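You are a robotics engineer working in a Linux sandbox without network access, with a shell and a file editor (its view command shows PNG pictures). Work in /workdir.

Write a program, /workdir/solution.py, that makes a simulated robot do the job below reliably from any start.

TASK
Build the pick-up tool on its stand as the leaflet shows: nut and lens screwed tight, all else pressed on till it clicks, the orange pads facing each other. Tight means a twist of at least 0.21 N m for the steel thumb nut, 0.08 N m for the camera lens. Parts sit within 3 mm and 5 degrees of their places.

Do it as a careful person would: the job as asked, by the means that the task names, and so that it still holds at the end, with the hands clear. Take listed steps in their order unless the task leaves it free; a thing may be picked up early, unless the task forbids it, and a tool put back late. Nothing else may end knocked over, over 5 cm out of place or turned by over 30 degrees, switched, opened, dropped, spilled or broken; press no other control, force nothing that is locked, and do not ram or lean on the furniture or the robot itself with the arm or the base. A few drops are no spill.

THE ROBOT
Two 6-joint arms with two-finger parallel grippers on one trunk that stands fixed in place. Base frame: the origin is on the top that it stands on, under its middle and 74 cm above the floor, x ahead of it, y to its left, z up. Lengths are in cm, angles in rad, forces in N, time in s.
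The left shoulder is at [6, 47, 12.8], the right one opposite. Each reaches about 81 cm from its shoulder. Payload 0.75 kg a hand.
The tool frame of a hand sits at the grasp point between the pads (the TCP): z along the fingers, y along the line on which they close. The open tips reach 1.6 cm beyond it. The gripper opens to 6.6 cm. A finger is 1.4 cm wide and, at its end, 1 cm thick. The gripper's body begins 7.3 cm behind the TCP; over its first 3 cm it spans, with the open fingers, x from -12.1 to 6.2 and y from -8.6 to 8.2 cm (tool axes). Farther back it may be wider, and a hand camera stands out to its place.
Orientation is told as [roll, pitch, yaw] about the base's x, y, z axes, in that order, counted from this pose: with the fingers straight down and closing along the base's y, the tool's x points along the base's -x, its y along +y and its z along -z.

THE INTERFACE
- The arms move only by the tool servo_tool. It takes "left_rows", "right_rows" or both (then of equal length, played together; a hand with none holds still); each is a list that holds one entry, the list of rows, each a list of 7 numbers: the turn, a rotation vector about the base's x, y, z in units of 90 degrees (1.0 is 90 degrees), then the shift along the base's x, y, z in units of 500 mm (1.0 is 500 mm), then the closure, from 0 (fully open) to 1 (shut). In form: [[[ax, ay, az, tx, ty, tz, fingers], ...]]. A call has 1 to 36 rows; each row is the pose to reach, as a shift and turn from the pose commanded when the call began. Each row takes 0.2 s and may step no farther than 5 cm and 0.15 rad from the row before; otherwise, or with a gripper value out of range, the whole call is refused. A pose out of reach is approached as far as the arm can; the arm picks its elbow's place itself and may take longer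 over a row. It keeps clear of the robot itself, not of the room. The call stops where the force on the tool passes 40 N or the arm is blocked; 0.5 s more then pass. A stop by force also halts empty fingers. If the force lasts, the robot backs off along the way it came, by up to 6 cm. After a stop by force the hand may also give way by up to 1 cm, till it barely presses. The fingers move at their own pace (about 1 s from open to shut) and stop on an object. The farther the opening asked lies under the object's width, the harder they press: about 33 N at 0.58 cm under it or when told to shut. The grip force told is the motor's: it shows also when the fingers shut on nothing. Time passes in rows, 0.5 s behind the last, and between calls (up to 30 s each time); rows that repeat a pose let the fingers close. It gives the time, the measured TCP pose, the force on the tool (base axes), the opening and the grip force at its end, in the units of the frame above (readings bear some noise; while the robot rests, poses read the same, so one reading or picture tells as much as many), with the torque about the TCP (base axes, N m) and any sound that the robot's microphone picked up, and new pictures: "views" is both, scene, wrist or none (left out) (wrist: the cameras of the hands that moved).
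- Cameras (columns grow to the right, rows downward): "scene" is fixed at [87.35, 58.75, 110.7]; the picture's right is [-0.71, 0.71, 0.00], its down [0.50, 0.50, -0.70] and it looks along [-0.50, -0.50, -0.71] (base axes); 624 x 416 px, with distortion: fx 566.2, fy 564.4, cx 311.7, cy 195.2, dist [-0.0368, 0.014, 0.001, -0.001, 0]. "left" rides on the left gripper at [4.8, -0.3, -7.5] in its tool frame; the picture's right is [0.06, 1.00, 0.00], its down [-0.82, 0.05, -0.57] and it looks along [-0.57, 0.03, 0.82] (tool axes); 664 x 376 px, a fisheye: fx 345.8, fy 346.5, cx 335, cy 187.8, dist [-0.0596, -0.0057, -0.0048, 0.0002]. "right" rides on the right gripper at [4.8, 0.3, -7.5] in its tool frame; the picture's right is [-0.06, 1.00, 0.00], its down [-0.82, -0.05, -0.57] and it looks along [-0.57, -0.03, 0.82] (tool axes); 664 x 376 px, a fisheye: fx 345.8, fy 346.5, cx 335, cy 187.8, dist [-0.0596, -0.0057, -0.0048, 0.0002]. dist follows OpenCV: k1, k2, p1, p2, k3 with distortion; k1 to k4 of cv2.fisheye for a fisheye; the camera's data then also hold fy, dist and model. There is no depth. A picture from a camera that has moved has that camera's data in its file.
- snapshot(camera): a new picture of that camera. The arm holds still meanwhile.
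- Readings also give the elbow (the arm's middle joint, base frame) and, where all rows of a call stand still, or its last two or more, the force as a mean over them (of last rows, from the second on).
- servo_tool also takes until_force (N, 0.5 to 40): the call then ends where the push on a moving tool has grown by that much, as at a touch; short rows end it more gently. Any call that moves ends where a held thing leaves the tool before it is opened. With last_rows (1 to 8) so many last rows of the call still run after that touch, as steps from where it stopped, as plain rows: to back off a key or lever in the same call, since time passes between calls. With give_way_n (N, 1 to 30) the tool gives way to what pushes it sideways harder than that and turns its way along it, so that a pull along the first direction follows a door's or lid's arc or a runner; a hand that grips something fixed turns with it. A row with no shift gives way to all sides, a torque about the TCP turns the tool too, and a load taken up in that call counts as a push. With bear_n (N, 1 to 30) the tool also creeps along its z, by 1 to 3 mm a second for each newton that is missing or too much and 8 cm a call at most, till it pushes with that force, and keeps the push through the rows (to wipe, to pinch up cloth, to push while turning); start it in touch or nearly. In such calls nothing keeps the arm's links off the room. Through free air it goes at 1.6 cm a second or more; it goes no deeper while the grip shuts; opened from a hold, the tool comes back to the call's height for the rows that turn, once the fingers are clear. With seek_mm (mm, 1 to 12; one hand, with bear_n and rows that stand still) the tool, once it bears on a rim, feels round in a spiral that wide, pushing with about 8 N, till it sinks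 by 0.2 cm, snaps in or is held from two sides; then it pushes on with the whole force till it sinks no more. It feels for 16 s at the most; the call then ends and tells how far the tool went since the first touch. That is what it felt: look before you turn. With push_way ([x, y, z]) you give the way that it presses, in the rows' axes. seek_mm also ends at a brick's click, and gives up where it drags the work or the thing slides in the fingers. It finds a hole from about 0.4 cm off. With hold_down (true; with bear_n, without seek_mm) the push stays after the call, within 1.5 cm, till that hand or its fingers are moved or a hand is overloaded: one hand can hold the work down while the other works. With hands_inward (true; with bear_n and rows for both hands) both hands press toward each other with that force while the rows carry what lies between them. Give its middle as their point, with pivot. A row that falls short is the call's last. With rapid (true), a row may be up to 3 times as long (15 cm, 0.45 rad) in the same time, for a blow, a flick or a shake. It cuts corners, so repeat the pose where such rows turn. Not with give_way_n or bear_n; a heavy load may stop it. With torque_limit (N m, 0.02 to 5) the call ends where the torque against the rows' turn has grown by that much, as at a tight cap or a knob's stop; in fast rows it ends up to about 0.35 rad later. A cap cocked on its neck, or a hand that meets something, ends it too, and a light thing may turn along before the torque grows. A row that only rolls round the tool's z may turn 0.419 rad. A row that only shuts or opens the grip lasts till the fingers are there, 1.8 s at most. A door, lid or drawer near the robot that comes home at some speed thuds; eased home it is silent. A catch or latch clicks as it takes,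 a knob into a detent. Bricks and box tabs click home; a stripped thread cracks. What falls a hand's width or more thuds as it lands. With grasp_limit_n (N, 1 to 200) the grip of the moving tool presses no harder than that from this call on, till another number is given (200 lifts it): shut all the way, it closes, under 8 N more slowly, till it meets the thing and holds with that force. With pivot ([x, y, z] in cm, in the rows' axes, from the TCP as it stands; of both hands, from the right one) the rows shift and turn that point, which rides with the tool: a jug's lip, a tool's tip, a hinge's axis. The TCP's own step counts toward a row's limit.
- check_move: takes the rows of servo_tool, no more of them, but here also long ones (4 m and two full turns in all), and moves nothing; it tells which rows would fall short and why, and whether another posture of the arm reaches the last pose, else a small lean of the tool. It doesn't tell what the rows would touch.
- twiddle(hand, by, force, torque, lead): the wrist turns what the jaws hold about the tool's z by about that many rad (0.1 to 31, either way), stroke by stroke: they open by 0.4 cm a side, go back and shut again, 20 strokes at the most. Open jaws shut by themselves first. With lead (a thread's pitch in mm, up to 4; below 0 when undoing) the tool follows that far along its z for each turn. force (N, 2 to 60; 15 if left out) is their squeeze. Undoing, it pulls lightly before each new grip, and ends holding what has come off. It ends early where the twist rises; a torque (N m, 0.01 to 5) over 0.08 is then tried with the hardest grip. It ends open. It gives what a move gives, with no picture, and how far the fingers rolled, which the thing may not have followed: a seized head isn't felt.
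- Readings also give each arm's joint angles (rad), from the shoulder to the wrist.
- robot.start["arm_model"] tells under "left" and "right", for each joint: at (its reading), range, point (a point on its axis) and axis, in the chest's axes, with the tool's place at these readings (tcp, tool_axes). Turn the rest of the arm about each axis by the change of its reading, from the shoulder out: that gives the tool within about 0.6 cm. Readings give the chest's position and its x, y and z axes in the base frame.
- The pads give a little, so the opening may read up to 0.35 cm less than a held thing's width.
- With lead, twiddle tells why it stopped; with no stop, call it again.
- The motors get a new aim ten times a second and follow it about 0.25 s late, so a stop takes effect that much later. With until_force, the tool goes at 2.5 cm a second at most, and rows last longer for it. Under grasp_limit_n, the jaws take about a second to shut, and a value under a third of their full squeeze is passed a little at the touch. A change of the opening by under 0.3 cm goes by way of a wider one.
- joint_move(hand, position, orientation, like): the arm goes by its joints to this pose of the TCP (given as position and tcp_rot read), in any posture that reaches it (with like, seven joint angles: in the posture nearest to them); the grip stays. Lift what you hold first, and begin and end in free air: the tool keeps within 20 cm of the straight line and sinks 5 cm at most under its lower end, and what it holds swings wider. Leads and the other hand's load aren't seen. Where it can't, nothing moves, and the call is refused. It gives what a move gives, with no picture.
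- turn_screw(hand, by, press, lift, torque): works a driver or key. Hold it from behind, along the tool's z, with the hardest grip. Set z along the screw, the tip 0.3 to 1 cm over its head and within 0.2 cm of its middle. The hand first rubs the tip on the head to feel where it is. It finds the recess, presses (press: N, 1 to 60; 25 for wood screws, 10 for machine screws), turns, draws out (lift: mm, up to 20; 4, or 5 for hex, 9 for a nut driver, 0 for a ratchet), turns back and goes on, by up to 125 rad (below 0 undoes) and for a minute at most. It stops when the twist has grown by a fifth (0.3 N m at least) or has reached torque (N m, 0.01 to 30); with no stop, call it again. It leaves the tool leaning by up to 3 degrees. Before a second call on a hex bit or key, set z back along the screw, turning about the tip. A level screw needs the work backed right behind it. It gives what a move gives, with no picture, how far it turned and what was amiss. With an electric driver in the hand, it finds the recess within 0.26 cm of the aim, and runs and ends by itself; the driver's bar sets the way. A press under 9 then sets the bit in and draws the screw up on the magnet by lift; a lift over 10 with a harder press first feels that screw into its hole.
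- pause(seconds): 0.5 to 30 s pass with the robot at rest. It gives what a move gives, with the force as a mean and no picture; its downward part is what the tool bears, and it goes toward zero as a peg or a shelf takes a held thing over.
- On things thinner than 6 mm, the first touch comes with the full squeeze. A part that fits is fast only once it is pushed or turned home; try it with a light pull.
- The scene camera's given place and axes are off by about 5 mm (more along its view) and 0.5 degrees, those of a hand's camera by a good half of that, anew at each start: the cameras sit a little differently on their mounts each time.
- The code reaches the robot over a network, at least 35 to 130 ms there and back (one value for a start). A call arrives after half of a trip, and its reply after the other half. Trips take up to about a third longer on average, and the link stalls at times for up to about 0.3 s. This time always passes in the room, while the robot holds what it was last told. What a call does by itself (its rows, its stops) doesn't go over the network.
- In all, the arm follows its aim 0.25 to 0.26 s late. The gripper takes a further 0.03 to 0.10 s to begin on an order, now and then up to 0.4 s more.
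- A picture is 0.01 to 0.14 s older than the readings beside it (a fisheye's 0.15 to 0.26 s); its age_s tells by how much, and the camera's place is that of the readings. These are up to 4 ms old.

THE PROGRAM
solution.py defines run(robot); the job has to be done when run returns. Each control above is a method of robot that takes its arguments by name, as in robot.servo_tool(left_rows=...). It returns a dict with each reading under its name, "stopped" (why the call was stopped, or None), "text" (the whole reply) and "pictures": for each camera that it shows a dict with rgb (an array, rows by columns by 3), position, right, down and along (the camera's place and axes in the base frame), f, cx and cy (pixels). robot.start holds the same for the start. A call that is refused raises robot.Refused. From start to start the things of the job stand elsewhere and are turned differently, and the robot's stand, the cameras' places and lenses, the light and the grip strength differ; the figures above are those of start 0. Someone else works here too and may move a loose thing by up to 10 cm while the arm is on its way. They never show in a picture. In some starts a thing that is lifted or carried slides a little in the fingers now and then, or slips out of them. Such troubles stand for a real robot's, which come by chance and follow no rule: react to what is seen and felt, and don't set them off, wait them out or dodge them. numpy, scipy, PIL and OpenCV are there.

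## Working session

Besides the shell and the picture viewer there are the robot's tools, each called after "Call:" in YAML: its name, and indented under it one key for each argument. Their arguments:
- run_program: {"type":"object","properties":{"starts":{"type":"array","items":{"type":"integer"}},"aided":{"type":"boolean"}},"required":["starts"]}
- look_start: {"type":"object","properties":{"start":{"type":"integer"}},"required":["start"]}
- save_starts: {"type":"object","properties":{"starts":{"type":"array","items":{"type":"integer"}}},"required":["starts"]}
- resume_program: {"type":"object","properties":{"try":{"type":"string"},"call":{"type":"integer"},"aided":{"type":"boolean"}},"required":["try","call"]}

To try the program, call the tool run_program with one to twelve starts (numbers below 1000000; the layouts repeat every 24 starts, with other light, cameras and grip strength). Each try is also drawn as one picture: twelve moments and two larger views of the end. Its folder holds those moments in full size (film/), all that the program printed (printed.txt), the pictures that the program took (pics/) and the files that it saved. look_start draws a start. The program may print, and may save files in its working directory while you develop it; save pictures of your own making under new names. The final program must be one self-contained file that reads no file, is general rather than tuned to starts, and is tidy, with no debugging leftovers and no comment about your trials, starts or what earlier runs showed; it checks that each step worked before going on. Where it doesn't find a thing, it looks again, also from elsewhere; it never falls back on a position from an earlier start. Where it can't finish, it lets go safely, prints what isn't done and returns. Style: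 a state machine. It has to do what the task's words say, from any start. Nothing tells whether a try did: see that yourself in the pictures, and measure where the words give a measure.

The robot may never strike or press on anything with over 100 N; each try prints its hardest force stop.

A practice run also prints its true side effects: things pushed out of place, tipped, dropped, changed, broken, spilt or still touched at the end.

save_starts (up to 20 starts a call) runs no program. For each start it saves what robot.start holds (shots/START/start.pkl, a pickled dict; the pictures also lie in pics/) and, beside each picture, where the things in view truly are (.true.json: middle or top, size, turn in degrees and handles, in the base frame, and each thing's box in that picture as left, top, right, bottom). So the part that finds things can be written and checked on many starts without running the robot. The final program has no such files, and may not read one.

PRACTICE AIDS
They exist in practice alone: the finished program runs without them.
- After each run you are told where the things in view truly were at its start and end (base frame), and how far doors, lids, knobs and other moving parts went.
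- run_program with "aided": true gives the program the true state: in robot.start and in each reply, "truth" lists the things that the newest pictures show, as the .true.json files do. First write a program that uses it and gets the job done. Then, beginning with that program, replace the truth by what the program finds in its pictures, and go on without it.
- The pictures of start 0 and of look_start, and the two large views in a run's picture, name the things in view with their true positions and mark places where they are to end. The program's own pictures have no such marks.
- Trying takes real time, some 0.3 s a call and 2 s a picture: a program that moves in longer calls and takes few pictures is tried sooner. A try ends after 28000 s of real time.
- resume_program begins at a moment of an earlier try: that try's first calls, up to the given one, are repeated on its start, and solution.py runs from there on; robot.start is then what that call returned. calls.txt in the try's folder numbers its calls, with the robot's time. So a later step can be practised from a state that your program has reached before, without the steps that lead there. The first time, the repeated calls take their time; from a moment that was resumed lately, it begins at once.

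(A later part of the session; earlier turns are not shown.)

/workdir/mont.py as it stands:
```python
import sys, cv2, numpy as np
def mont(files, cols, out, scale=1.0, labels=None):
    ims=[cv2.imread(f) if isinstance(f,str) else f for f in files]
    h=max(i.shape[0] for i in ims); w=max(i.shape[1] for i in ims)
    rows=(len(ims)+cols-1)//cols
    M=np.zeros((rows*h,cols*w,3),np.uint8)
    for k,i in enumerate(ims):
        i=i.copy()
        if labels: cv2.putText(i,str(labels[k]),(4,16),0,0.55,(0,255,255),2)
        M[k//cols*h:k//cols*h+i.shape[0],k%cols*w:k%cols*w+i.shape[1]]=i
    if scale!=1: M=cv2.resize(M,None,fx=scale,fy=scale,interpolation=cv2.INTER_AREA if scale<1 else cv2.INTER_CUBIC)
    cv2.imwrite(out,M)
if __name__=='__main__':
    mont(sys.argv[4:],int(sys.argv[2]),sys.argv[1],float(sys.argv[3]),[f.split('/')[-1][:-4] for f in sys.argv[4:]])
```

```bash
cd /workdir; cat src/i_cell.py
```

```text
# ----------------------------------------------------------------------------------------
# The skills of the hands
# ----------------------------------------------------------------------------------------


class Seat(namedtuple("Seat", "base place")):
    """A pose on a thing, or on the bench if there is no base."""

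    def at(self, height=0.0):
        return raised(self.base.at @ self.place if self.base else self.place, height)


Plan = namedtuple("Plan", "cost arm part grip width seat")

# How far above its seat a screwed part's thread starts, and its pitch; the squeeze and the twist for running
# it down; the squeeze and the twists to try for in tightening it.
Thread = namedtuple("Thread", "start pitch squeeze snug hard tight")
THREADS = {"nut": Thread(0.6, 0.1, 18, 0.08, 200, (0.26, 0.24, 0.22)), "lens": Thread(0.3, 0.1, 7, 0.05, 14, (0.11, 0.1, 0.09))}
TOUCH, GENTLE, HARD = 2, 3.5, 200
LOOKOUTS = [(22, 10, 40), (18, 26, 40), (22, 34, -40), (18, 18, -140)]


def resting_height(kind):
    """How far above its seat a part is let go."""
    return THREADS[kind].start if kind in THREADS else 0.0


def clicks(kind):
    return kind != "plate" and kind not in THREADS


class Cell(World):
    def __init__(self, robot):
        super().__init__(robot)
        self.failed = []

    def travel(self, arm, goal):
        self.make_way(arm)
        self.go(arm, goal)

    def make_way(self, arm):
        for other in self.arms:
            if other is not arm:
                self.park(other)

    def park(self, arm):
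        goal = downward(28, 40 * arm.sign, 22, 0)
        if np.linalg.norm((arm.tool - goal)[:3, 3]) > 3:
            self.go(arm, goal)

    def go(self, arm, goal):
        path = next(filter(arm.can_follow, routes(arm, within_reach(arm, goal), self.obstacles())), None)
        if path is None:
            raise Trouble(f"the {arm.side} hand has no way there")
        if not arm.follow(path, holds=2):
            raise Trouble(f"the {arm.side} arm stopped on its way")
        if np.abs(arm.aim - arm.q).max() > 0.06:
            arm.sag = np.clip(arm.sag, -0.02, 0.02)
            arm.reset_aim()
            arm.glide(within_reach(arm, goal), 0.5, holds=2)

    def allowed(self, arm, tool):
        """Whether the robot's guard against meeting itself lets the arm come down to a pose."""
        self.make_way(arm)
        for via in ([], [downward(26, 20 * arm.sign, 22, 0)]):
            stops = [within_reach(arm, raised(end, max(0, 20 - end[2, 3]))) for end in (arm.tool, *via, tool)]
            path = arm.paced(arm.q, [arm.joints(stop) for stop in stops], 2) + arm.line(tool, 2, stops[-1])
            if arm.can_follow(path):
                return True
        return False

    # Looking

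    def lookouts(self, sweep):
        """Poses from which the hands' cameras see the whole bench; each sweep looks from elsewhere."""
        for arm in self.arms:
            for x, y, yaw in LOOKOUTS[::arm.sign]:
                yield arm, downward(x + 2 * sweep, (y - 4 * sweep) * arm.sign, 26 - 2 * sweep,
                                    (yaw + (0, -35, 25)[sweep]) * arm.sign * DEG, 22 * DEG)

    def survey(self):
        shots, sighted = [], set()
        for arm, goal in self.lookouts(0):
            self.travel(arm, goal)
            view = arm.look()
            if arm not in sighted and sight_fingers(arm, view):
                sighted.add(arm)
            self.discover(arm, view)
            shots.append(Shot(arm, arm.q, view))
        self.prune()
        self.surroundings = Surroundings(shots, self.things + self.fixtures[:1])
        self.follow_up(shots)
        self.surroundings = Surroundings(shots, self.things + self.fixtures[:1])

    def look_down(self, spot, distance, loose=()):
        """Takes a picture of a spot from above, with the hand that gets there most easily."""
        obstacles, choices = self.obstacles(), []
        for arm in self.arms:
            for yaw in ROUND[::2]:
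                for lean in (20, 8, -6):
                    tool = downward(0, 0, 0, yaw, lean * DEG)
                    tool[:3, 3] = spot - apply(tool, arm.mount[:3, 3] + distance * np.array([-0.34, 0, 0.94]))
                    cost = (hand_cost(arm, tool, FULL_OPENING, obstacles) + (20 - lean) / 15
                            + np.abs(arm.joints(tool) - arm.q).max() / 2)
                    choices.append((cost, arm, tool))
        for cost, arm, tool in sorted(choices, key=lambda choice: choice[0])[:12]:
            if cost < np.inf and self.allowed(arm, tool):
                arm.set_jaws(FULL_OPENING)
                self.travel(arm, tool)
                return [self.observe(arm, loose)]
        return []

    def follow_up(self, shots):
        """Takes a close look at whatever the pictures hint at of the missing things, and notes those that it finds."""
        tried = []
        for _, kind, at in self.sightings(shots, HINT):
            spot = apply(at, SHAPES[kind].middle)
            if len(tried) < 8 and self.vacant(kind, at) and sum(np.linalg.norm(spot - other) < 4 for other in tried) < 2:
                closeness = sum(np.linalg.norm(spot - other) < 4 for other in tried)
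                tried.append(spot)
                for _, kind, at in self.sightings(self.look_down(spot, 19 + SHAPES[kind].radius + 5 * closeness), SURE):
                    if self.vacant(kind, at):
                        self.add(kind, at, resting_doubt(at, 2, 6, 0.3, 0.3))

    def search(self, spots):
        """Looks for the missing things: about the spots first, then all over the bench."""
        for spot in spots:
            if self.missing():
                self.follow_up(self.look_down(spot, 32))
        for sweep in range(3):
            for arm, goal in self.lookouts(sweep):
                if self.missing() and self.allowed(arm, goal):
                    self.travel(arm, goal)
                    self.follow_up([self.observe(arm)])

    # Planning

    def plans(self, part, seats, leans, enough):
        """The ways to grip a part so that it can be put on one of the seats; leans are tried till one costs little."""
        around, plans, placing = self.obstacles(), [], {}
        for lean in leans:
            for grip, width in grips(part, lean * DEG):
                opening = min(width + 1.2, FULL_OPENING)
                for arm in self.arms:
                    picking = (hand_cost(arm, part.at @ grip, opening, around) + min((lean / 12) ** 2, abs(lean) / 6)
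                               + 3 * sum(was is arm and np.sum(tool[:3, :3] * (part.at @ grip)[:3, :3]) > 2.8 for was, tool in self.failed))
                    for seat in seats if picking < np.inf else ():
                        key = (arm, *np.round((seat.at() @ grip).ravel(), 2))
                        if key not in placing:
                            placing[key] = self.placing_cost(arm, part, grip, opening - 0.4, seat)
                        plans.append(Plan(picking + placing[key], arm, part, grip, width, seat))
            if any(plan.cost < enough for plan in plans):
                break
        return sorted((plan for plan in plans if plan.cost < np.inf), key=lambda plan: plan.cost)

    def placing_cost(self, arm, part, grip, opening, seat):
        tool = seat.at() @ grip
        cost = strain(arm, raised(tool, HANDLING[part.kind].entry + 1)) if tool[2, 2] < -0.3 else np.inf
        if cost == np.inf:
            return cost
        obstacles = self.obstacles(part, [Thing(part.kind, seat.at())])
        cost += hand_cost(arm, tool, opening, obstacles)
        if seat.base:
            points = [(x, y, STAND_TOP) for x in range(-9, 10, 3) for y in (-4, 0, 4)]
            pixels = arm.lens.project(apply(inverse(tool @ arm.mount) @ self.all_of("stand")[0].at, points))
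            cost += 1.5 * (1 - np.mean((pixels > (60, 0)).all(1) & (pixels < (600, 230)).all(1)))
        if seat.base and part.kind in THREADS:
            cost += sum(hand_cost(arm, tool @ flat(0, 0, 0, roll), opening, obstacles) for roll in (-0.9, 0.9)) / 4
        return cost

    def first_allowed(self, plans):
        verdicts = {}
        for plan in plans:
            for tool in (plan.part.at @ plan.grip, plan.seat.at() @ plan.grip):
                key = (plan.arm, *np.round(tool.ravel(), 2))
                if key not in verdicts and len(verdicts) < 60:
                    verdicts[key] = self.allowed(plan.arm, tool)
                if not verdicts.get(key):
                    break
            else:
                return plan
        return None

    def plan_mounting(self, part, base, place):
        if part.at[2, 2] < 0.95:
            return None
        seats = [Seat(base, place @ flat(0, 0, 0, angle)) for angle in HANDLING[part.kind].turns]
        for enough in (3, 0):
            plan = self.first_allowed(self.plans(part, seats, [0] if part.kind in THREADS else [0, -12, 12, -24, 24, -36], enough))
            if plan:
                return plan
        return None

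    def plan_moving(self, part):
        """A way to put a part down on a free spot that both hands reach: more upright than it is, if that can be."""
        obstacles, reach = self.obstacles(part), part.shape.radius + 1
        spots = [np.array([x, y, 0.2]) for x in range(16, 36, 3) for y in range(-24, 25, 3)]
        room = [min(obstacles.room(spot[None], 0.1), self.surroundings.room(spot[None]) - 4) - reach for spot in spots]
        spots = sorted(((abs(spot[1]) / 8 - min(free, 5), spot) for spot, free in zip(spots, room) if free > 0), key=lambda s: s[0])
        ways = [poses[0] for poses in resting_poses(part.kind)]
        better = sorted((way for way in ways if way[2, 2] > part.at[2, 2] + 0.5), key=lambda way: -way[2, 2])
        middle = apply(part.at, part.shape.middle)
        as_it_is = raised(pose(-middle * (1, 1, 0)) @ part.at, -part.at[2, 3] - part.shape.lowest(part.at[:3, :3]))
        for way, leans in [(way, (30, 24, 36, -54, -48, -60, 18, 12, 0, -12)) for way in better] + [(as_it_is, (0, 12, -12, 24, -24, 36))]:
            for first in (0, 4, 8):
                seats = [Seat(None, flat(*spot[:2], 0, yaw) @ way) for _, spot in spots[first:first + 4] for yaw in ROUND[::2]]
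                plan = self.first_allowed(self.plans(part, seats, leans, 0))
                if plan:
                    return plan
        return None

    # Picking and putting

    def clearance(self, part, tool):
        """How far the jaws must rise from a pose to be clear of a part."""
        return top_of(part.shape, part.at) - apply(tool, jaw_points(2))[:, 2].min()

    def overhead(self, tool, least, room=1.5):
        """The hand lifted from a pose by at least so much, and till it has this room to open wide among the things."""
        obstacles = self.obstacles()
        poses = [above(tool, least + more) for more in range(12)]
        return next((at for at in poses if obstacles.room(apply(at, jaw_points(FULL_OPENING))) > room), poses[-1])

    def approach(self, plan, least):
        """Brings the open jaws round a part, making sure on the way that it is still there."""
        arm, part = plan.arm, plan.part
        clear = self.clearance(part, part.at @ plan.grip)
        arm.set_jaws(FULL_OPENING)
        self.travel(arm, self.overhead(part.at @ plan.grip, clear + 4, 2.7))
        if self.merit(self.observe(arm, [part]), part) < least:
            raise Trouble(f"the {part.kind} is not where it was")
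        arm.grip(plan.width + 1.2)
        arm.glide(above(part.at @ plan.grip, clear + 0.7), 0.8, holds=2)
        if self.merit(self.observe(arm), part) < least - 0.3:
            raise Trouble(f"the {part.kind} is not where it was")
        arrived = arm.glide(part.at @ plan.grip, 0.25)
        if not arrived or np.linalg.norm(arm.miss(part.at @ plan.grip)) > 0.55:
            raise Trouble(f"the hand did not get down to the {part.kind}")
        arm.grip(0, grasp_limit_n=HARD)
        if abs(arm.opening - plan.width + 0.1) > 0.45:
            raise Trouble(f"the grip on the {part.kind} failed")

    def lift(self, plan):
        arm, part = plan.arm, plan.part
        part.at = inverse(arm.tool) @ part.at
        part.at[1, 3] -= (part.at @ plan.grip)[1, 3]
        part.holder, part.base, arm.held, arm.width = arm, None, part, arm.opening
        carry = adjoint(inverse(part.at))
        self.belief.reset(part, carry @ spread([0.7, 1.5, 1], [0.12, 0.05, 0.12]) @ carry.T)
        arm.glide(raised(arm.tool, 3), 0.8)

    def holding(self, arm, seat, height=0.0):
        """The hand's pose that has the held part at a height above its seat."""
        return seat.at(height) @ inverse(arm.held.at)

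    def height(self, arm, seat):
        return -arm.miss(self.holding(arm, seat))[2]

    def set_down(self, arm, seat):
        """Puts the held part on the bench."""
        self.travel(arm, self.holding(arm, seat, 3))
        self.observe(arm)
        arm.hover(self.holding(arm, seat), 0.8)
        arm.sink(self.holding(arm, seat, -0.3), 0.6)
        self.withdraw(arm, self.let_go(arm, seat))

    def insert(self, arm, seat):
        """Puts the held part on its counterpart and presses it as far as the grip allows; true if it clicked.

        A part that goes on another that is only clipped in is held gently: when it snaps home out of a
        hard grip, it jerks the other loose.
        """
        part, snaps = arm.held, arm.snaps
        how, delicate = HANDLING[part.kind], seat.base.kind not in ("stand", "plate")
        level = how.entry - 0.7 if part.kind == "plate" else resting_height(part.kind) - 0.15
        self.travel(arm, self.holding(arm, seat, how.entry + 3))
        if delicate:
            arm.grip(0, grasp_limit_n=GENTLE)
        self.observe(arm)
        arm.hover(self.holding(arm, seat, level), how.entry - level + 1.1)
        self.observe(arm)
        arm.sink(self.holding(arm, seat, level), how.entry - level - 0.15)
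        if part.kind == "plate" and self.height(arm, seat) < how.entry - 0.3:
            arm.glide(self.holding(arm, seat, -0.1), 0.12)
        elif clicks(part.kind) and not delicate and arm.snaps == snaps and self.height(arm, seat) < how.entry + 0.2:
            arm.press(self.holding(arm, seat, -0.3), 18)
        if arm.snaps == snaps:
            self.observe(arm)
            miss = arm.miss(self.holding(arm, seat))
            if -miss[2] > how.inside or np.hypot(*miss[:2]) > 0.25 or clicks(part.kind) and not how.pressing:
                raise Trouble(f"the {part.kind} does not go in")
        return arm.snaps > snaps

    def let_go(self, arm, seat, height=0.0):
        """Opens the jaws a little, leaving the held part at a height above its seat; gives the part."""
        part = arm.part_with()
        if seat.base:
            part.at = seat.at(height) @ flat(0, 0, 0, yaw_of(inverse(seat.at()) @ part.at) * (symmetry(part.kind) > 4))
        part.base = seat.base
        self.belief.reset(part, spread(1, 0.1))
        arm.grip(arm.opening + 1.1)
        return part

    def withdraw(self, arm, part):
        arm.glide(self.overhead(arm.tool, self.clearance(part, arm.tool) + 1.5), 0.7, holds=2)

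    def push_home(self, arm, part):
        """Presses with the fingertips on top of a part that is below them; true if it clicked."""
        snaps = arm.snaps
        arm.grip(HANDLING[part.kind].pressing)
        lowest_edge = (0.25 + np.clip(-4 * arm.tool[2, 0], -0.6, 0.6), 0, TIP)
        goal = arm.reaching(apply(part.at, Z * part.shape.high[2]), lowest_edge)
        arm.hover(goal, 1.0)
        arm.sink(raised(goal, -0.5), 0.5)
        if arm.snaps == snaps:
            arm.press(raised(goal, -0.9), 21)
        arm.glide(self.overhead(goal, 2), 0.7)
        arm.grip(FULL_OPENING)
        return arm.snaps > snaps

    def sits(self, arm, part, seat, height):
        """Whether the hand's camera shows a part upright on its seat, or no more than a height above it."""
        for rise in (0, 4):
            if rise:
                arm.glide(within_reach(arm, above(arm.tool, rise)), holds=2)
            shot = self.observe(arm, [part])
            off = inverse(seat.at()) @ part.at
            if (np.hypot(*off[:2, 3]) < 0.3 and off[2, 3] < height and off[2, 2] > np.cos(5 * DEG)
                    and (part.support > GOOD_FIT or self.merit(shot, part) > 0.7)):
                return True
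        return False

    def back_off(self, arm):
        """Frees a hand from whatever it has met; a part that it carries stays in it."""
        if arm.closure > 0.95:
            arm.grip(0 if arm.held else arm.opening + 1.1, grasp_limit_n=HARD)
        if arm.tool[2, 3] < 18:
            arm.glide(within_reach(arm, raised(arm.tool, 4)), 0.5, holds=2)

    def reseat(self, plan):
        """Grips a mounted part and, unless that alone makes it click, lifts it a little and presses it home anew."""
        arm, before = plan.arm, plan.arm.snaps - plan.arm.pops
        self.approach(plan, 0)
        rest, home, snaps = arm.aim, arm.tool, arm.snaps
        for _ in range(3):
            if arm.snaps - arm.pops > before or arm.snaps > snaps:
                break
            for step in range(1, 20):
                if arm.miss(home)[2] > -0.18:
                    arm.ramp(rest + arm.nudge(Z * 0.2 * step), 2, 0)
            arm.ramp(rest, 4)
            if arm.snaps == snaps:
                arm.press(raised(home, -0.4), 21)
        arm.grip(plan.width + 1.1)
        self.withdraw(arm, plan.part)

    # Screwing

    def stroke_range(self, arm, part):
        """Between which angles the wrist can roll round a part that stands between the open jaws."""
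        obstacles = self.obstacles(part)

        def crowding(q):
            tool = arm.tool_at(q)
            return hand_cost(arm, tool, arm.opening, obstacles) - min(strain(arm, tool), 99)

        for most in (3, 1, 0.3, np.inf):
            ends = []
            for step in np.outer((-0.1, 0.1), np.eye(6)[5]):
                q = arm.q
                while crowding(q + step) < most:
                    q = q + step
                ends.append(q)
            if ends[1][5] - ends[0][5] > 1.2 and arm.can_follow(arm.paced(arm.q, ends)):
                return max(ends[0][5], -2.8), min(ends[1][5], 2.8)
        raise Trouble(f"the hand has no room to turn the {part.kind}")

    def wind_back(self, arm, part, angle):
        """Rolls the open jaws to an angle and lets them down round a part, so that the arm will follow its thread."""
        lifted = arm.aim + arm.nudge(Z * 1.5)
        roll = np.eye(6)[5] * (angle - arm.aim[5])
        arm.play([lifted, lifted + roll, arm.aim + arm.nudge(Z * 0.4) + roll])
        if not arm.sink(arm.reaching(apply(part.at, Z * HANDLING[part.kind].tips))):
            raise Trouble(f"the hand did not get down to the {part.kind}")

    def stroke(self, arm, angle, rows, squeeze, twist):
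        """Grips a part, turns it clockwise under a light push and eases off; gives the angle and whether it resisted."""
        rest, start = arm.aim, arm.q[5]
        arm.grip(0, grasp_limit_n=TOUCH)
        arm.ramp(rest + arm.load(-Z * 7), 2, 0, grasp_limit_n=squeeze)
        arm.roll(angle, rows, torque_limit=twist)
        resisted, angle = "torque" in (arm.reply["stopped"] or ""), arm.q[5] - start
        arm.ramp(np.r_[rest[:5], arm.q[5]], 1, 0)
        return angle, resisted

    def screw(self, arm, part, seat):
        """Turns a part that stands below the open jaws till it resists the full twist twice running."""
        thread, opening = THREADS[part.kind], arm.opening
        length, twists = 2 * np.pi * thread.start / thread.pitch, thread.tight
        upright = downward(*apply(part.at, Z * (HANDLING[part.kind].tips + TIP)), yaw_of(arm.tool @ pose(rotation=DOWN)))
        arm.hover(upright, 0.4)
        low, high = self.stroke_range(arm, part)
        turned, resistances = 0.0, 0
        while turned < length + 20:
            part.at = seat.at(max(0, thread.start * (1 - turned / length)))
            self.wind_back(arm, part, low)
            if resistances or turned > length + 5:
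                angle, resisted = self.stroke(arm, 1.0, 25, thread.hard, twists[0])
                if not resisted and turned > length:
                    twists = twists[1:] or twists
            else:
                angle, resisted = self.stroke(arm, high - low, 1, thread.squeeze, thread.snug)
            arm.grip(opening)
            turned, resistances = turned + max(angle, 0.5), (resistances + 1) * resisted
            if resistances == 3:
                part.at = seat.at()
                return self.withdraw(arm, part)
        raise Trouble(f"the {part.kind} does not get tight")
```

```bash
cd /workdir; cat build.py dev/wrap.py dev/dbg.py dev/quiet.py dev/load.py; ls dev; ls runs/042_start10 runs/042_start14
```

```text
#!/usr/bin/env python3
"""build.py [dev files...]: concatenates src (+ dev files) into solution.py"""
import sys
parts=[open('/workdir/src/'+l.strip()).read().strip('\n') for l in open('/workdir/src/ORDER') if l.strip()]
parts+=[open(f).read().strip('\n') for f in sys.argv[1:]]
s='\n\n\n'.join(parts)+'\n'
compile(s,'solution.py','exec')
open('/workdir/solution.py','w').write(s); print(s.count('\n'),'lines')
import pickle, time, sys, traceback
np.set_printoptions(precision=2,suppress=True,linewidth=170)
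class Logged:
    def __init__(s,robot,n=0):
        s.Refused=robot.Refused; s._r=robot; s.start=robot.start; s.n=n; s.f=open('calls.pkl','wb'); s.truth={}; s.last=robot.start; s._rec('start',{},robot.start); s.t0=time.time()
    def _rec(s,name,kw,r):
        import os; os.makedirs('snaps',exist_ok=True); q=dict(r); q['pictures']={}
        for h,p in (r.get('pictures') or {}).items():
            cv2.imwrite(f'snaps/{s.n}_{h}.png',np.ascontiguousarray(p['rgb'][...,::-1]),[cv2.IMWRITE_PNG_COMPRESSION,1]); q['pictures'][h]={**p,'rgb':f'snaps/{s.n}_{h}.png'}
        pickle.dump((s.n,name,kw,q),s.f); s.f.flush()
        if r.get('truth') and r.get('pictures'): s.truth=r['truth']
    def __getattr__(s,name):
        def call(**kw):
            s.n+=1
            r=getattr(s._r,name)(**kw); s._rec(name,kw,r)
            if 'left_position' in r: s.last=r
            return r
        return call
def notes(r): return ' | '.join(l for l in r['text'].split('\n') if not l.startswith(('t:','left_','right_','chest','left joints allow','right joints allow')))
KIND={'adapter plate':'plate','steel thumb nut':'nut','red air coupling':'red coupling','blue air coupling':'blue coupling','black camera':'camera','camera lens':'lens','ring light':'ring light','white diffuser':'diffuser','gripper body':'gripper body','vacuum block':'vacuum block','gripper finger':'finger','suction cup':'cup','finger rest':'rest'}
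def true_pose(t):
    return flat(t['centre'][0],t['centre'][1],t['foot_top_z'][0],t['yaw']*DEG)@flat(-0.15*(t['name']=='gripper finger'),0)
def truth_list(tr):
    if isinstance(tr,dict): tr=tr.get('things') or [t for v in tr.values() if isinstance(v,list) for t in v]
    return [t for t in tr if t['name'] in KIND]
def register():
    import types
    m=types.ModuleType('<run_path>'); m.__dict__.update(globals()); sys.modules['<run_path>']=m
def load_state(run,n):
    import glob
    register(); return pickle.load(open(glob.glob(f'/workdir/runs/{run}*/state{n}.pkl')[0],'rb'))
import os,glob,functools
cv2.setNumThreads(1)
R=None; _print=print
def log(*a): _print(f'[{R.n} {R.last["t"]:.0f}s]',*a,flush=True)
def hy(T): return f"{yaw_of(T@pose((0,0,0),DOWN))/DEG:.0f}/{np.degrees(np.arcsin(np.clip(T[2,0],-1,1))):.0f}"
def desc(p): return f"{p.part.kind} {p.part.at[:2,3].round()} {p.arm.side[0]} c{p.cost:.1f} w{p.width:.2f} {hy(p.part.at@p.grip)}>{hy(p.seat.at()@p.grip)}"+('' if p.seat.base else f' MOVE to {p.seat.place[:3,3]} up{p.seat.place[2,2]:.1f}')
def rel(seat,at):
    d=inverse(seat.at())@at; return np.r_[d[:3,3]*10,np.degrees([np.arctan2(d[0,2],d[2,2]),np.arctan2(d[1,2],d[2,2]),yaw_of(d)])].round(1)
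def hook(cls,name):
    def deco(after):
        f=getattr(cls,name)
        @functools.wraps(f)
        def g(s,*a,**k):
            r=f(s,*a,**k); after(r,s,*a,**k); return r
        setattr(cls,name,g)
    return deco
_obs=World.observe
def observe(s,a,loose=()):
    was=a.held.at if a.held else None
    r=_obs(s,a,loose)
    log(' see',' '.join(f'{t.kind[:4]}:{t.support*100:.0f}' for t in s.things if t.support), f'SLID {(a.held.at-was)[:3,3]*10} {twist_between(was,a.held.at)[:3]/DEG}' if a.held and np.linalg.norm((a.held.at-was)[:3,3])>.15 else '')
    return r
World.observe=observe
@hook(World,'merit')
def _(r,s,shot,t): log(' merit',t.kind,round(r,2))
@hook(World,'prune')
def _(r,s): log('SURVEY missing',s.missing())
@hook(World,'sightings')
def _(r,s,shots,least): log(' sightings',least,' '.join(f"{k[:4]}{m:.2f}({at[0,3]:.0f},{at[1,3]:.0f},{at[2,3]:.1f},t{np.degrees(np.arccos(at[2,2])):.0f})" for m,k,at in r[:6]))
TR=[]
_miss=Arm.miss
def trace(name):
    f=getattr(Arm,name)
    def g(s,*a,**k):
        goal=a[0]; tr=[]; ramp=s.ramp
        def ramp2(*aa,**kk):
            r=ramp(*aa,**kk); tr.append(-_miss(s,goal)*10); return r
        tr.append(-_miss(s,goal)*10); s.ramp=ramp2; sn=s.snaps
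        try: r=f(s,*a,**k)
        finally: del s.ramp
        s.last_sink=tr[-1]
        if name=='press' or s.held or not r or len(a)>1:
            log(f' {name}',r if name=='sink' else a[1],'SNAP' if s.snaps>sn else '',' '.join('%.1f/%.0f'%(t[2],np.hypot(*t[:2])*10) for t in tr),'xy',tr[-1][:2].round(1))
        return r
    setattr(Arm,name,g)
for _n in ('sink','press'): trace(_n)
@hook(Cell,'insert')
def _(r,s,a,seat): log(' inserted',r,rel(seat,a.tool@a.held.at),'grip',a.reply[a.side+'_grasp_force'])
@hook(Cell,'stroke')
def _(r,s,a,angle,rows,sq,tw): log(f' stroke {r[0]:.2f}/{angle:.2f} {r[1]} sq{sq} tw{tw} at',a.last_sink.round(1))
@hook(Cell,'stroke_range')
def _(r,s,a,part): log(' range',np.round(r,2),'at',round(a.q[5],2))
@hook(Arm,'reset_aim')
def _(r,s): log(' reset_aim')
@hook(Job,'check')
def _(r,s):
    p=s.plan; tr=[t for t in truth_list(R.truth or []) if KIND[t['name']]==p.part.kind]
    t=min(tr,key=lambda t:np.hypot(*(p.part.at[:2,3]-t['centre'][:2])),default=None)
    log('CHECK',p.part.kind,r.name,f'sup{p.part.support:.2f}',rel(p.seat,p.part.at),'' if t is None else f"true {t['centre'][:2]} z{t['foot_top_z'][0]} yaw{t['yaw']} tilt{t['tilt']}")
_choose=Job.choose
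def choose(s):
    register(); r=s.cell.robot
    for o in s.cell.arms+[s.cell]: o.robot=None
    pickle.dump(s,open(f'state{R.nread}.pkl','wb'))
    for o in s.cell.arms+[s.cell]: o.robot=r
    n=R.nread; t0=time.time(); st=_choose(s); log(f'== state{n} real {time.time()-R.t0:.0f}s',desc(s.plan) if st is State.PICK else st.name,f'({time.time()-t0:.0f}s)'); return st
Job.choose=choose
def run(robot):
    global R
    R=Logged(robot); R.nread=0; rec=R._rec
    def _rec(name,kw,r):
        rec(name,kw,r)
        if 'left_position' in r:
            R.nread=R.n; R.last=r
            if r.get('heard') or r['stopped'] or 'out of reach' in r['text']: log('  !',r.get('heard') or '',(r['stopped'] or notes(r)[:160]*(not r.get('heard'))).replace('; the commanded pose is now the measured one',''))
    R._rec=_rec
    if robot.start['t']>0:
        run_,n=open('/workdir/dev/resume.txt').read().split(); job=load_state(run_,int(n)); c=job.cell; R.n=R.nread=int(n)
        for o in c.arms+[c]: o.robot=R
        for t in c.things+c.fixtures: t.shape=SHAPES[t.kind]
        for a in c.arms: a.take(robot.start)
        for a in c.arms:
            if np.abs(a.aim-a.q).max()>.045: a.sag=np.array([0,-.02,.005,0,-.015,0]); a.lead=np.zeros(6); a.reset_aim(); a.hold(2); a.free=True
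        job.run(State.CHOOSE)
    else: Job(R).run()
    log('END real',round(time.time()-R.t0))
def print(*a):
    log(*a)
_out=open('log.txt','w')
def log(*a):
    s=' '.join(map(str,(f'[{R.n} {R.last["t"]:.0f}s]',*a))); _out.write(s+'\n'); _out.flush()
    if str(a[0]).startswith(('Trouble','Not','No ','The ','END')): _print(s)
import sys,glob,pickle,json,time
sys.path.insert(0,'/workdir'); sys.path.insert(0,'/workdir/dev')
from mont import mont
ORDER=[l.strip() for l in open('/workdir/src/ORDER') if l.strip()]
for _f in ORDER: exec(compile(open('/workdir/src/'+_f).read(),'/workdir/src/'+_f,'exec'))
np.set_printoptions(precision=2,suppress=True,linewidth=170)
def read_pose(r,h): return pose(r[h+'_position'],Rotation.from_euler('xyz',r[h+'_tcp_rot']).as_matrix()@DOWN)
def cam_pose(p):
    u,_,v=np.linalg.svd(np.array([p['right'],p['down'],p['along']],float).T); return pose(p['position'],u@v)
def nominal_mount(h):
    s=1 if h=='right' else -1
    u,_,v=np.linalg.svd(np.array([[-.06*s,.998,0],[-.817,-.049*s,-.575],[-.574,-.034*s,.818]]).T); return pose((4.75,.29*s,-7.55),u@v)
_L={}
def mkview(r,h):
    p=r['pictures'][h]; k=(p['f'],p['cx'])
    if k not in _L: _L[k]=Lens(p)
    v=View(p,_L[k],nominal_mount(h),r[h+'_gripper_width']); v.read=read_pose(r,h); v.cam=v.read@nominal_mount(h); v.h=h; v.r=r; v.rgb=p['rgb']; return v
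def old_views(runs=('005_start2','006_start2')):
    out={}
    for run in runs:
        for i,e in enumerate(pickle.load(open(f'/workdir/runs/{run}/log.pkl','rb'))):
            for h in ['left','right']:
                if h in e['r'].get('pictures',{}): out[f'{run[:3]}.{i}{h[0]}']=mkview(e['r'],h)
    return out
def draw(v,items,size=None,zoom=2,centre=None,on_table=False):
    """items: (shape, seen_at[, colour]); size: crop around first item"""
    pts=[(Outline(v,it[0],it[1]).pixels,it[2] if len(it)>2 else (0,0,255)) for it in items]
    im=np.ascontiguousarray(v.rgb[...,::-1]); o=np.zeros(2); wh=np.array([664,376])*zoom
    if size:
        P=pts[0][0] if len(pts[0][0]) else np.array([[330.,180]]); c=(P.min(0)+P.max(0))/2; wh=np.array(size if np.ndim(size) else (size,size)); zoom=min(wh/(P.max(0)-P.min(0)+24)); o=c-wh/2/zoom
    im=cv2.warpAffine(im,np.array([[1/zoom,0,o[0]],[0,1/zoom,o[1]]]),tuple(int(k) for k in wh),flags=cv2.INTER_CUBIC|cv2.WARP_INVERSE_MAP)
    for P,c in pts:
        for u in (P-o)*zoom: cv2.circle(im,(int(u[0]*16),int(u[1]*16)),16,c,-1,cv2.LINE_AA,4)
    return np.ascontiguousarray(im[::-1,::-1])
def rectify(v,seen_at,z,xr,yr,res=0.02):
    xs,ys=np.meshgrid(np.arange(xr[0],xr[1],res),np.arange(yr[1],yr[0],-res))
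    uv=v.lens.project(apply(seen_at,np.dstack([xs,ys,0*xs+z]))).astype(np.float32)
    im=cv2.remap(np.ascontiguousarray(v.rgb[...,::-1]),uv,None,cv2.INTER_CUBIC)
    for x in range(int(xr[0]),int(xr[1])+1):
        for y in range(int(yr[0]),int(yr[1])+1):
            cv2.drawMarker(im,(int(round((x-xr[0])/res)),int(round((yr[1]-y)/res))),(0,0,255) if x%5==0 and y%5==0 else (0,200,0),cv2.MARKER_CROSS,7)
    return im
SH={'left':np.array([6,47,12.8]),'right':np.array([6,-47,12.8])}
def calls(run):
    f=open(glob.glob(f'/workdir/runs/{run}'+('' if 'start' in run else '*')+'/calls.pkl')[0],'rb'); out=[]
    while True:
        try: out.append(pickle.load(f))
        except Exception: return out
        ps=out[-1][3].get('pictures') or {}
        for h in ps:
            if isinstance(ps[h]['rgb'],str): ps[h]=LazyPic(ps[h]); ps[h].dir=f.name.rsplit('/',1)[0]
class LazyPic(dict):
    def __getitem__(s,k):
        v=dict.__getitem__(s,k)
        return np.ascontiguousarray(cv2.imread(s.dir+'/'+v)[...,::-1]) if k=='rgb' else v
def notes(r): return ' | '.join(l for l in r['text'].split('\n') if not l.startswith(('t:','left_','right_','chest','left joints allow','right joints allow')))
exec(open('/workdir/dev/wrap.py').read())
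np.set_printoptions(precision=2,suppress=True,linewidth=170)
class Fake:
    def __init__(s,start): s.start=start
def truth_of(start):
    th={}
    for c in ['scene','left','right']:
        for t in json.load(open(f'/workdir/shots/{start%24}/pics/000_{c}.true.json'))['things']: th[(t['name'],tuple(t['centre']))]=t
    return [t for t in th.values() if t['name'] in KIND]
def replay(run):
    """yields (n, arm, view) for each snapshot, keeping the arms' readings up to date"""
    C=calls(run); B=Belief(); arms={h:Arm(Fake(C[0][3]),h,B) for h in SH}
    def gen():
        for n,name,kw,r in C[1:]:
            if 'left_position' in r:
                for a in arms.values(): a.take(r)
            if name=='snapshot' and kw['camera'] in arms:
                a=arms[kw['camera']]; p=r['pictures'][a.side]; v=View(p,a.lens,a.mount,a.opening); v.rgb=p['rgb']; v.h=a.side; yield n,a,v
    return B,arms,gen()
def job_of(run,n=None):
    import types
    m=types.ModuleType('<run_path>'); m.__dict__.update(globals()); sys.modules['<run_path>']=m
    fs=sorted(glob.glob(f'/workdir/runs/{run}'+('' if 'start' in run else '*')+'/state*.pkl'),key=lambda f:int(f.split('state')[-1][:-4]))
    f=[f for f in fs if n is None or int(f.split('state')[-1][:-4])<=n] or fs[:1]
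    j=pickle.load(open(f[-1],'rb'))
    for t in j.cell.things+j.cell.fixtures: t.shape=SHAPES[t.kind]
    return j
def shot_of(W,C,n):
    _,name,kw,r=C[n]; a=W.arms[kw['camera']=='right']; last=[c[3] for c in C[:n] if 'left_position' in c[3]][-1]; a.take(last)
    v=View(r['pictures'][a.side],a.lens,a.mount,a.opening); v.rgb=r['pictures'][a.side]['rgb']; return Shot(a,a.q,v)
bias.py
crop.py
dbg.py
dims.py
e1.py
e2.py
fing.py
geo.py
jt.py
lib0.py
load.py
pic.py
quiet.py
resume.txt
t1.py
t10.py
t11.py
t12.py
t13.py
t14.py
t15.py
t16.py
t17.py
t18.py
t19.py
t2.py
t20.py
t21.py
t22.py
t23.py
t24.py
t25.py
t26.py
t27.py
t28.py
t29.py
t3.py
t30.py
t31.py
t32.py
t33.py
t4.py
t5.py
t6.py
t7.py
t8.py
t9.py
tr.py
truths.py
wrap.py
x1.py
x2.py
x3.py
x3a.py
x3b.py
x4.py
x5.py
x6.py
x_left.pkl
xs.pkl
y1.py
runs/042_start10:
calls.txt
film.png
log.txt
printed.txt
solution.py
state305.pkl
state336.pkl
state37.pkl
state370.pkl
state403.pkl
state435.pkl
state491.pkl
state520.pkl
state552.pkl
state69.pkl
state788.pkl
state813.pkl
state858.pkl
state913.pkl
state942.pkl
state975.pkl

runs/042_start14:
calls.pkl
calls.txt
film.png
log.txt
printed.txt
solution.py
state31.pkl
state76.pkl
state92.pkl
```

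```bash
cd /workdir; grep -v " see " runs/042_start10/log.txt | cut -c1-190 | tail -150
```

```text
[518 710s]  sink True SNAP 16.3/16 15.8/30 12.4/12 11.0/8 9.3/4 7.6/12 4.6/5 3.5/3 3.2/2 2.6/2 1.7/3 xy [-0.  -0.3]
[518 710s]  inserted True [-0.3  0.   0.2 -0.   0.3 -0.2] grip 32.7
[521 715s] CHECK gripper body CHOOSE sup0.58 [-0.1 -0.1 -0.3 -0.8 -0.1 -0.2] true [11.0, -2.3] z5.1 yaw90.0 tilt0
[525 721s] == state520 real 887s camera [20. 26.] l c5.9 w4.02 52/-0>1/0 (4s)
[528 724s]  merit camera 1.26
[531 728s]  merit camera 1.24
[550 751s]   ! snap 
[550 751s]  sink True SNAP 21.1/56 17.4/17 15.6/9 14.2/3 11.8/4 11.1/6 6.9/18 6.9/18 6.1/11 2.3/7 1.9/8 0.8/2 xy [0.1 0.2]
[550 751s]  inserted True [ 0.1  0.2 -0.7 -0.   0.   0.2] grip 32.6
[553 754s] CHECK camera CHOOSE sup0.65 [ 0.4  0.2 -0.7 -0.4 -0.  -0.2] true [12.7, 10.5] z5.1 yaw-180.0 tilt0
[557 762s] == state552 real 938s lens [ 30. -11.] r c5.2 w3.87 106/0>-44/0 MOVE to [28. -9.  0.] up1.0 (9s)
[560 767s]  merit lens 1.2
[563 770s]  merit lens 1.18
[580 795s]  sink False  13.1/34 10.1/8 9.5/9 6.7/11 4.7/5 3.4/8 3.3/8 3.3/8 3.3/9 3.3/10 3.3/10 xy [0.6 0.8]
[586 802s]  sightings 0.92 lens1.16(28,-9,-0.2,t8)
[590 805s]  sightings 1.1 lens1.21(28,-9,-0.1,t4)
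[592 805s] == state589 real 984s lens [28. -9.] r c12.7 w3.88 90/-0>76/-4 (3s)
[595 813s]  merit lens 1.19
[598 816s]  merit lens 1.19
[617 841s]  sink True  19.6/32 13.7/10 11.5/10 10.8/15 5.9/14 4.0/7 4.3/8 1.8/9 1.8/9 1.8/9 -1.5/20 xy [0.6 1.9]
[618 841s]  inserted False [ 0.1  1.8  0.1  0.6  0.  -0.1] grip 4.0
[621 845s] CHECK lens TIGHTEN sup0.53 [-0.  -0.9  3.3  0.1  0.5 -0.1] true [12.7, 10.5] z9.8 yaw115.0 tilt0
[622 846s]   !  right hand out of reach, approached as far as the arm can: row 1 (row 1: the arm is stretched; short by 0.7 cm and 0.017 rad)
[626 846s] Trouble: the hand has no room to turn the lens.
[628 850s] CHECK lens TIGHTEN sup0.55 [ 0.1 -1.1  3.3  0.1  0.8 -0.1] true [12.7, 10.5] z9.8 yaw115.0 tilt0
[633 855s] Trouble: the hand has no room to turn the lens.
[635 859s] CHECK lens TIGHTEN sup0.52 [ 0.1 -1.1  3.4  0.2  1.  -0.1] true [12.7, 10.5] z9.8 yaw115.0 tilt0
[637 863s]  range [-0.64  0.86] at 0.16
[638 864s]   ! pop 
[646 874s]  stroke 1.48/1.50 False sq7 tw0.05 at [  0.2  -0.1 -10.4]
[652 881s]   ! snap 
[654 884s]   ! pop 
[655 886s]   ! snap 
[656 886s]  stroke 1.49/1.50 False sq7 tw0.05 at [ 0.   1.6 -9.5]
[659 892s]   ! pop 
[662 895s]  stroke 1.49/1.50 False sq7 tw0.05 at [ 0.1  0.3 -1.9]
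[670 907s]  stroke 1.49/1.50 False sq7 tw0.05 at [ 0.6  0.7 -0.3]
[671 909s]   ! snap 
[676 916s]   ! pop 
[679 920s]  stroke 1.49/1.50 False sq7 tw0.05 at [ 0.2 -1.1  0.5]
[686 931s]   ! snap 
[687 932s]  stroke 1.49/1.50 False sq7 tw0.05 at [ 0.7 -0.6 -4.3]
[692 938s]   ! pop 
[694 941s]  stroke 1.49/1.50 False sq7 tw0.05 at [-0.6  0.4 -8. ]
[701 952s]  stroke 1.49/1.50 False sq7 tw0.05 at [-0.1 -0.7 -3.9]
[707 961s]   !  stopped in row 4 (right hand): the torque grew by the amount asked
[708 962s]  stroke 1.06/1.50 True sq7 tw0.05 at [ 1.3  0.2 -0.1]
[710 965s]   !  right hand out of reach, approached as far as the arm can: row 4 (row 4: the arm is stretched; short by 0.3 cm and 0.122 rad)
[716 980s]  stroke 0.98/1.00 False sq14 tw0.11 at [-0.7  0.1 -0.7]
[724 992s]   !  right hand out of reach, approached as far as the arm can: row 4 (row 4: the arm is stretched; short by 0.2 cm and 0.122 rad)
[725 992s]  stroke 1.37/1.50 False sq7 tw0.05 at [ 0.8 -0.3 -4.6]
[727 995s]   !  right hand out of reach, approached as far as the arm can: row 5 (row 5: the arm is stretched; short by 0.2 cm and 0.14 rad)
[738 1007s]   !  right hand out of reach, approached as far as the arm can: row 3 (row 3: the arm is stretched; short by 0.2 cm and 0.192 rad)
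[739 1008s]  stroke 0.93/1.50 False sq7 tw0.05 at [ 0.3 -0.4 -3. ]
[745 1016s]   ! snap 
[746 1018s]   ! pop stopped in row 4 (right hand): the torque grew by the amount asked
[747 1018s]  stroke 1.06/1.50 True sq7 tw0.05 at [ 0.1 -0.4 -5.8]
[749 1021s]   !  right hand out of reach, approached as far as the arm can: row 4 (row 4: the arm is stretched; short by 0.2 cm and 0.175 rad)
[758 1040s]  stroke 0.99/1.00 False sq14 tw0.11 at [ 0.2 -0.5 -5.4]
[765 1048s]   ! snap 
[767 1051s]   ! pop 
[768 1053s]   !  stopped in row 3 (right hand): the torque grew by the amount asked
[769 1053s]  stroke 0.76/1.50 True sq7 tw0.05 at [-0.1  0.1 -6.6]
[776 1062s]   ! snap 
[777 1063s]   ! pop 
[778 1064s]   ! snap stopped in row 3 (right hand): the torque grew by the amount asked
[779 1065s]  stroke 0.03/1.00 True sq14 tw0.11 at [-0.3  0.4 -2.8]
[783 1070s]   ! pop 
[785 1072s]   !  stopped in row 3 (right hand): the torque grew by the amount asked
[786 1073s]  stroke 0.04/1.00 True sq14 tw0.11 at [ 1.9 -0.8 -4.9]
[789 1077s] CHECK lens CHOOSE sup0.54 [ 0.1 -0.2  0.4 -0.2  0.2 -0. ] true [12.7, 10.5] z9.7 yaw116.0 tilt0
[789 1077s] == state788 real 1324s RESEAT (0s)
[796 1088s]  merit camera 1.24
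[799 1092s]  merit camera 1.23
[810 1108s]   ! snap 
[811 1109s]  press 21 SNAP 4.3/5 4.0/3 2.9/1 2.9/1 xy [-0.1 -0.1]
[819 1118s] == state813 real 1365s cup [ 32. -17.] r c5.8 w1.82 143/0>46/0 (7s)
[822 1125s]  merit cup 1.24
[825 1129s]  merit cup 1.29
[844 1154s]  sink True  21.6/17 19.6/6 16.3/6 15.5/5 14.1/3 12.1/3 9.0/16 6.9/7 4.4/5 3.8/2 0.3/7 xy [-0.2 -0.7]
[845 1154s]  inserted False [-1.2  1.3 -0.1  6.3 -4.9  0.2] grip 3.5
[848 1158s] CHECK cup PRESS sup0.69 [-0.8  0.5 -0.1 -0.5  0.2  0.2] true [16.1, -3.8] z10.6 yaw94.0 tilt0
[856 1168s]   ! snap 
[856 1168s]  sink True SNAP 16.6/18 14.4/10 12.3/11 10.7/5 8.9/6 6.7/5 5.8/5 xy [ 0.5 -0.2]
[859 1171s] CHECK cup CHOOSE sup0.68 [-0.7  0.4 -2.4 -1.2  0.6  0.2] true [16.1, -3.9] z10.5 yaw94.0 tilt0
[861 1171s] == state858 real 1419s cup [ -1. -29.] r c7.2 w1.80 13/12>61/12 (2s)
[864 1179s]  reset_aim
[866 1180s]  merit cup 1.29
[869 1185s]  merit cup 1.31
[870 1188s]   !  right hand out of reach, approached as far as the arm can: row 10 (row 10: the arm would meet the robot's body; short by 0.4 cm and 0.0 rad)
[870 1188s] Trouble: the hand did not get down to the cup.
[875 1194s]  sightings 0.92 cup1.39(-1,-29,-0.3,t0)
[879 1198s]  sightings 1.1 cup1.41(-1,-29,-0.4,t0)
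[881 1198s] == state878 real 1444s cup [ -1. -29.] r c7.6 w1.80 30/12>61/12 (2s)
[884 1201s]  merit cup 1.36
[887 1206s]  merit cup 1.34
[902 1228s]  sink True  10.8/5 9.4/4 9.1/4 6.1/4 3.7/10 3.1/9 -2.1/23 xy [-0.1 -2.3]
[903 1228s]  inserted False [-1.2 -1.9  0.5 -3.2 -1.6  0.2] grip 4.1
[906 1231s] CHECK cup PRESS sup0.67 [ 0.1  0.3 -0.3 -0.1  0.1  0.2] true [16.1, -0.7] z10.6 yaw-129.0 tilt0
[911 1239s]   ! snap 
[911 1239s]  sink True SNAP 12.2/15 7.6/14 7.2/9 6.1/3 xy [ 0.1 -0.3]
[914 1243s] CHECK cup CHOOSE sup0.75 [ 0.2  0.4 -0.7 -0.   0.   0.2] true [16.1, -0.7] z10.5 yaw-129.0 tilt0
[916 1243s] == state913 real 1492s finger [16. -9.] r c12.0 w1.38 92/-36>90/-36 (1s)
[919 1248s]  merit finger 1.25
[922 1254s]  merit finger 1.22
[940 1277s]   ! snap 
[940 1277s]  sink True SNAP 17.2/22 15.6/16 12.6/12 11.6/3 8.8/9 8.6/4 5.2/2 2.7/4 2.5/4 1.4/3 xy [-0.2  0.2]
[940 1277s]  inserted True [ 0.2  0.2 -0.1 -0.2 -0.4 -0. ] grip 5.7
[943 1281s] CHECK finger CHOOSE sup0.80 [-0.2  0.  -0.1 -0.5  0.5  0.1] true [11.0, -3.7] z9.1 yaw90.0 tilt0
[945 1281s] == state942 real 1535s finger [35.  1.] r c31.4 w1.38 105/-36>90/-36 (1s)
[948 1286s]  merit finger 1.37
[951 1291s]  merit finger 1.37
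[956 1300s]   !  stopped in row 7 (right hand): the held thing left the tool
[956 1300s] Trouble: the finger slipped out of the right hand.
[961 1306s]  sightings 0.92 fing1.31(27,6,0.4,t90) fing1.00(27,2,-0.2,t0) fing0.92(28,5,4.3,t179)
[965 1312s]  sightings 1.1 fing1.24(27,6,0.2,t90)
[965 1312s] Trouble: no hand can get at the finger.
[972 1328s]  sightings 0.92 fing1.26(27,6,0.3,t90) fing1.16(27,5,4.5,t180) fing1.02(26,2,4.0,t178)
[976 1333s]  sightings 1.1 fing1.23(27,6,0.2,t90) fing1.15(27,5,5.0,t178)
[978 1333s] == state975 real 1602s finger [27.  5.] l c5.6 w1.39 -9/0>-99/0 MOVE to [30.98 -0.03  4.43] up-1.0 (10s)
[981 1344s]  merit finger 0.43
[981 1344s] Trouble: the finger is not where it was.
[986 1350s]  sightings 0.92 fing1.27(27,6,0.4,t90) fing1.17(27,5,4.5,t179) fing1.05(27,2,-0.0,t2)
[990 1355s]  sightings 1.1 fing1.23(27,6,0.2,t90) fing1.13(27,5,4.8,t178)
[994 1366s] == state989 real 1632s finger [27.  5.] r c5.8 w1.39 -10/0>20/0 MOVE to [27.98 -9.02  4.43] up-1.0 (11s)
[997 1371s]  merit finger 0.65
[997 1371s] Trouble: the finger is not where it was.
[1004 1382s]  sightings 0.92 fing1.29(27,6,0.3,t90) fing1.15(27,5,4.5,t180) fing1.04(26,2,-0.1,t1)
[1008 1387s]  sightings 1.1 fing1.22(27,6,0.3,t89) fing1.13(27,5,4.8,t178) fing1.11(27,3,4.1,t178)
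[1010 1387s] == state1007 real 1667s finger [27.  5.] l c7.0 w1.39 170/-12>-70/-12 MOVE to [31.01  0.02  4.43] up-1.0 (11s)
[1014 1404s]  merit finger 0.64
[1014 1404s] Trouble: the finger is not where it was.
[1019 1411s]  reset_aim
[1021 1412s]  sightings 0.92 fing1.24(27,6,0.3,t90) fing1.18(27,5,4.4,t179) fing1.05(27,3,0.0,t2)
[1025 1420s]  sightings 1.1 fing1.21(27,6,0.3,t90) fing1.16(27,5,4.8,t178)
[1029 1434s] == state1024 real 1717s finger [27.  5.] r c7.2 w1.39 170/-12>-10/-12 MOVE to [30.98 -3.01  4.43] up-1.0 (17s)
[1032 1441s]  merit finger 0.63
[1032 1441s] Trouble: the finger is not where it was.
[1039 1455s]  sightings 0.92 fing1.26(27,6,0.3,t90) fing1.18(27,5,4.4,t179) fing1.04(27,2,-0.0,t2)
[1043 1460s]  sightings 1.1 fing1.23(27,6,0.3,t90) fing1.15(27,5,4.8,t177)
[1045 1460s] == state1042 real 1762s finger [27.  5.] l c9.1 w1.41 -9/0>-129/0 MOVE to [30.94 -0.02  4.44] up-1.0 (12s)
[1048 1471s]  merit finger 0.43
[1048 1471s] Trouble: the finger is not where it was.
[1053 1477s]  sightings 0.92 fing1.27(27,6,0.4,t90) fing1.19(27,5,4.4,t179) fing1.03(26,2,4.1,t179)
[1057 1482s]  sightings 1.1 fing1.23(27,6,0.2,t90) fing1.15(27,5,4.9,t178)
[1061 1495s] == state1056 real 1804s finger [27.  5.] r c9.0 w1.40 -10/-0>80/-0 MOVE to [31.02 -2.98  4.43] up-1.0 (18s)
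[1064 1500s]  merit finger 0.46
[1064 1500s] Trouble: the finger is not where it was.
[1067 1507s] Not mounted: finger, ring light, diffuser
[1067 1507s] END real 1816
```

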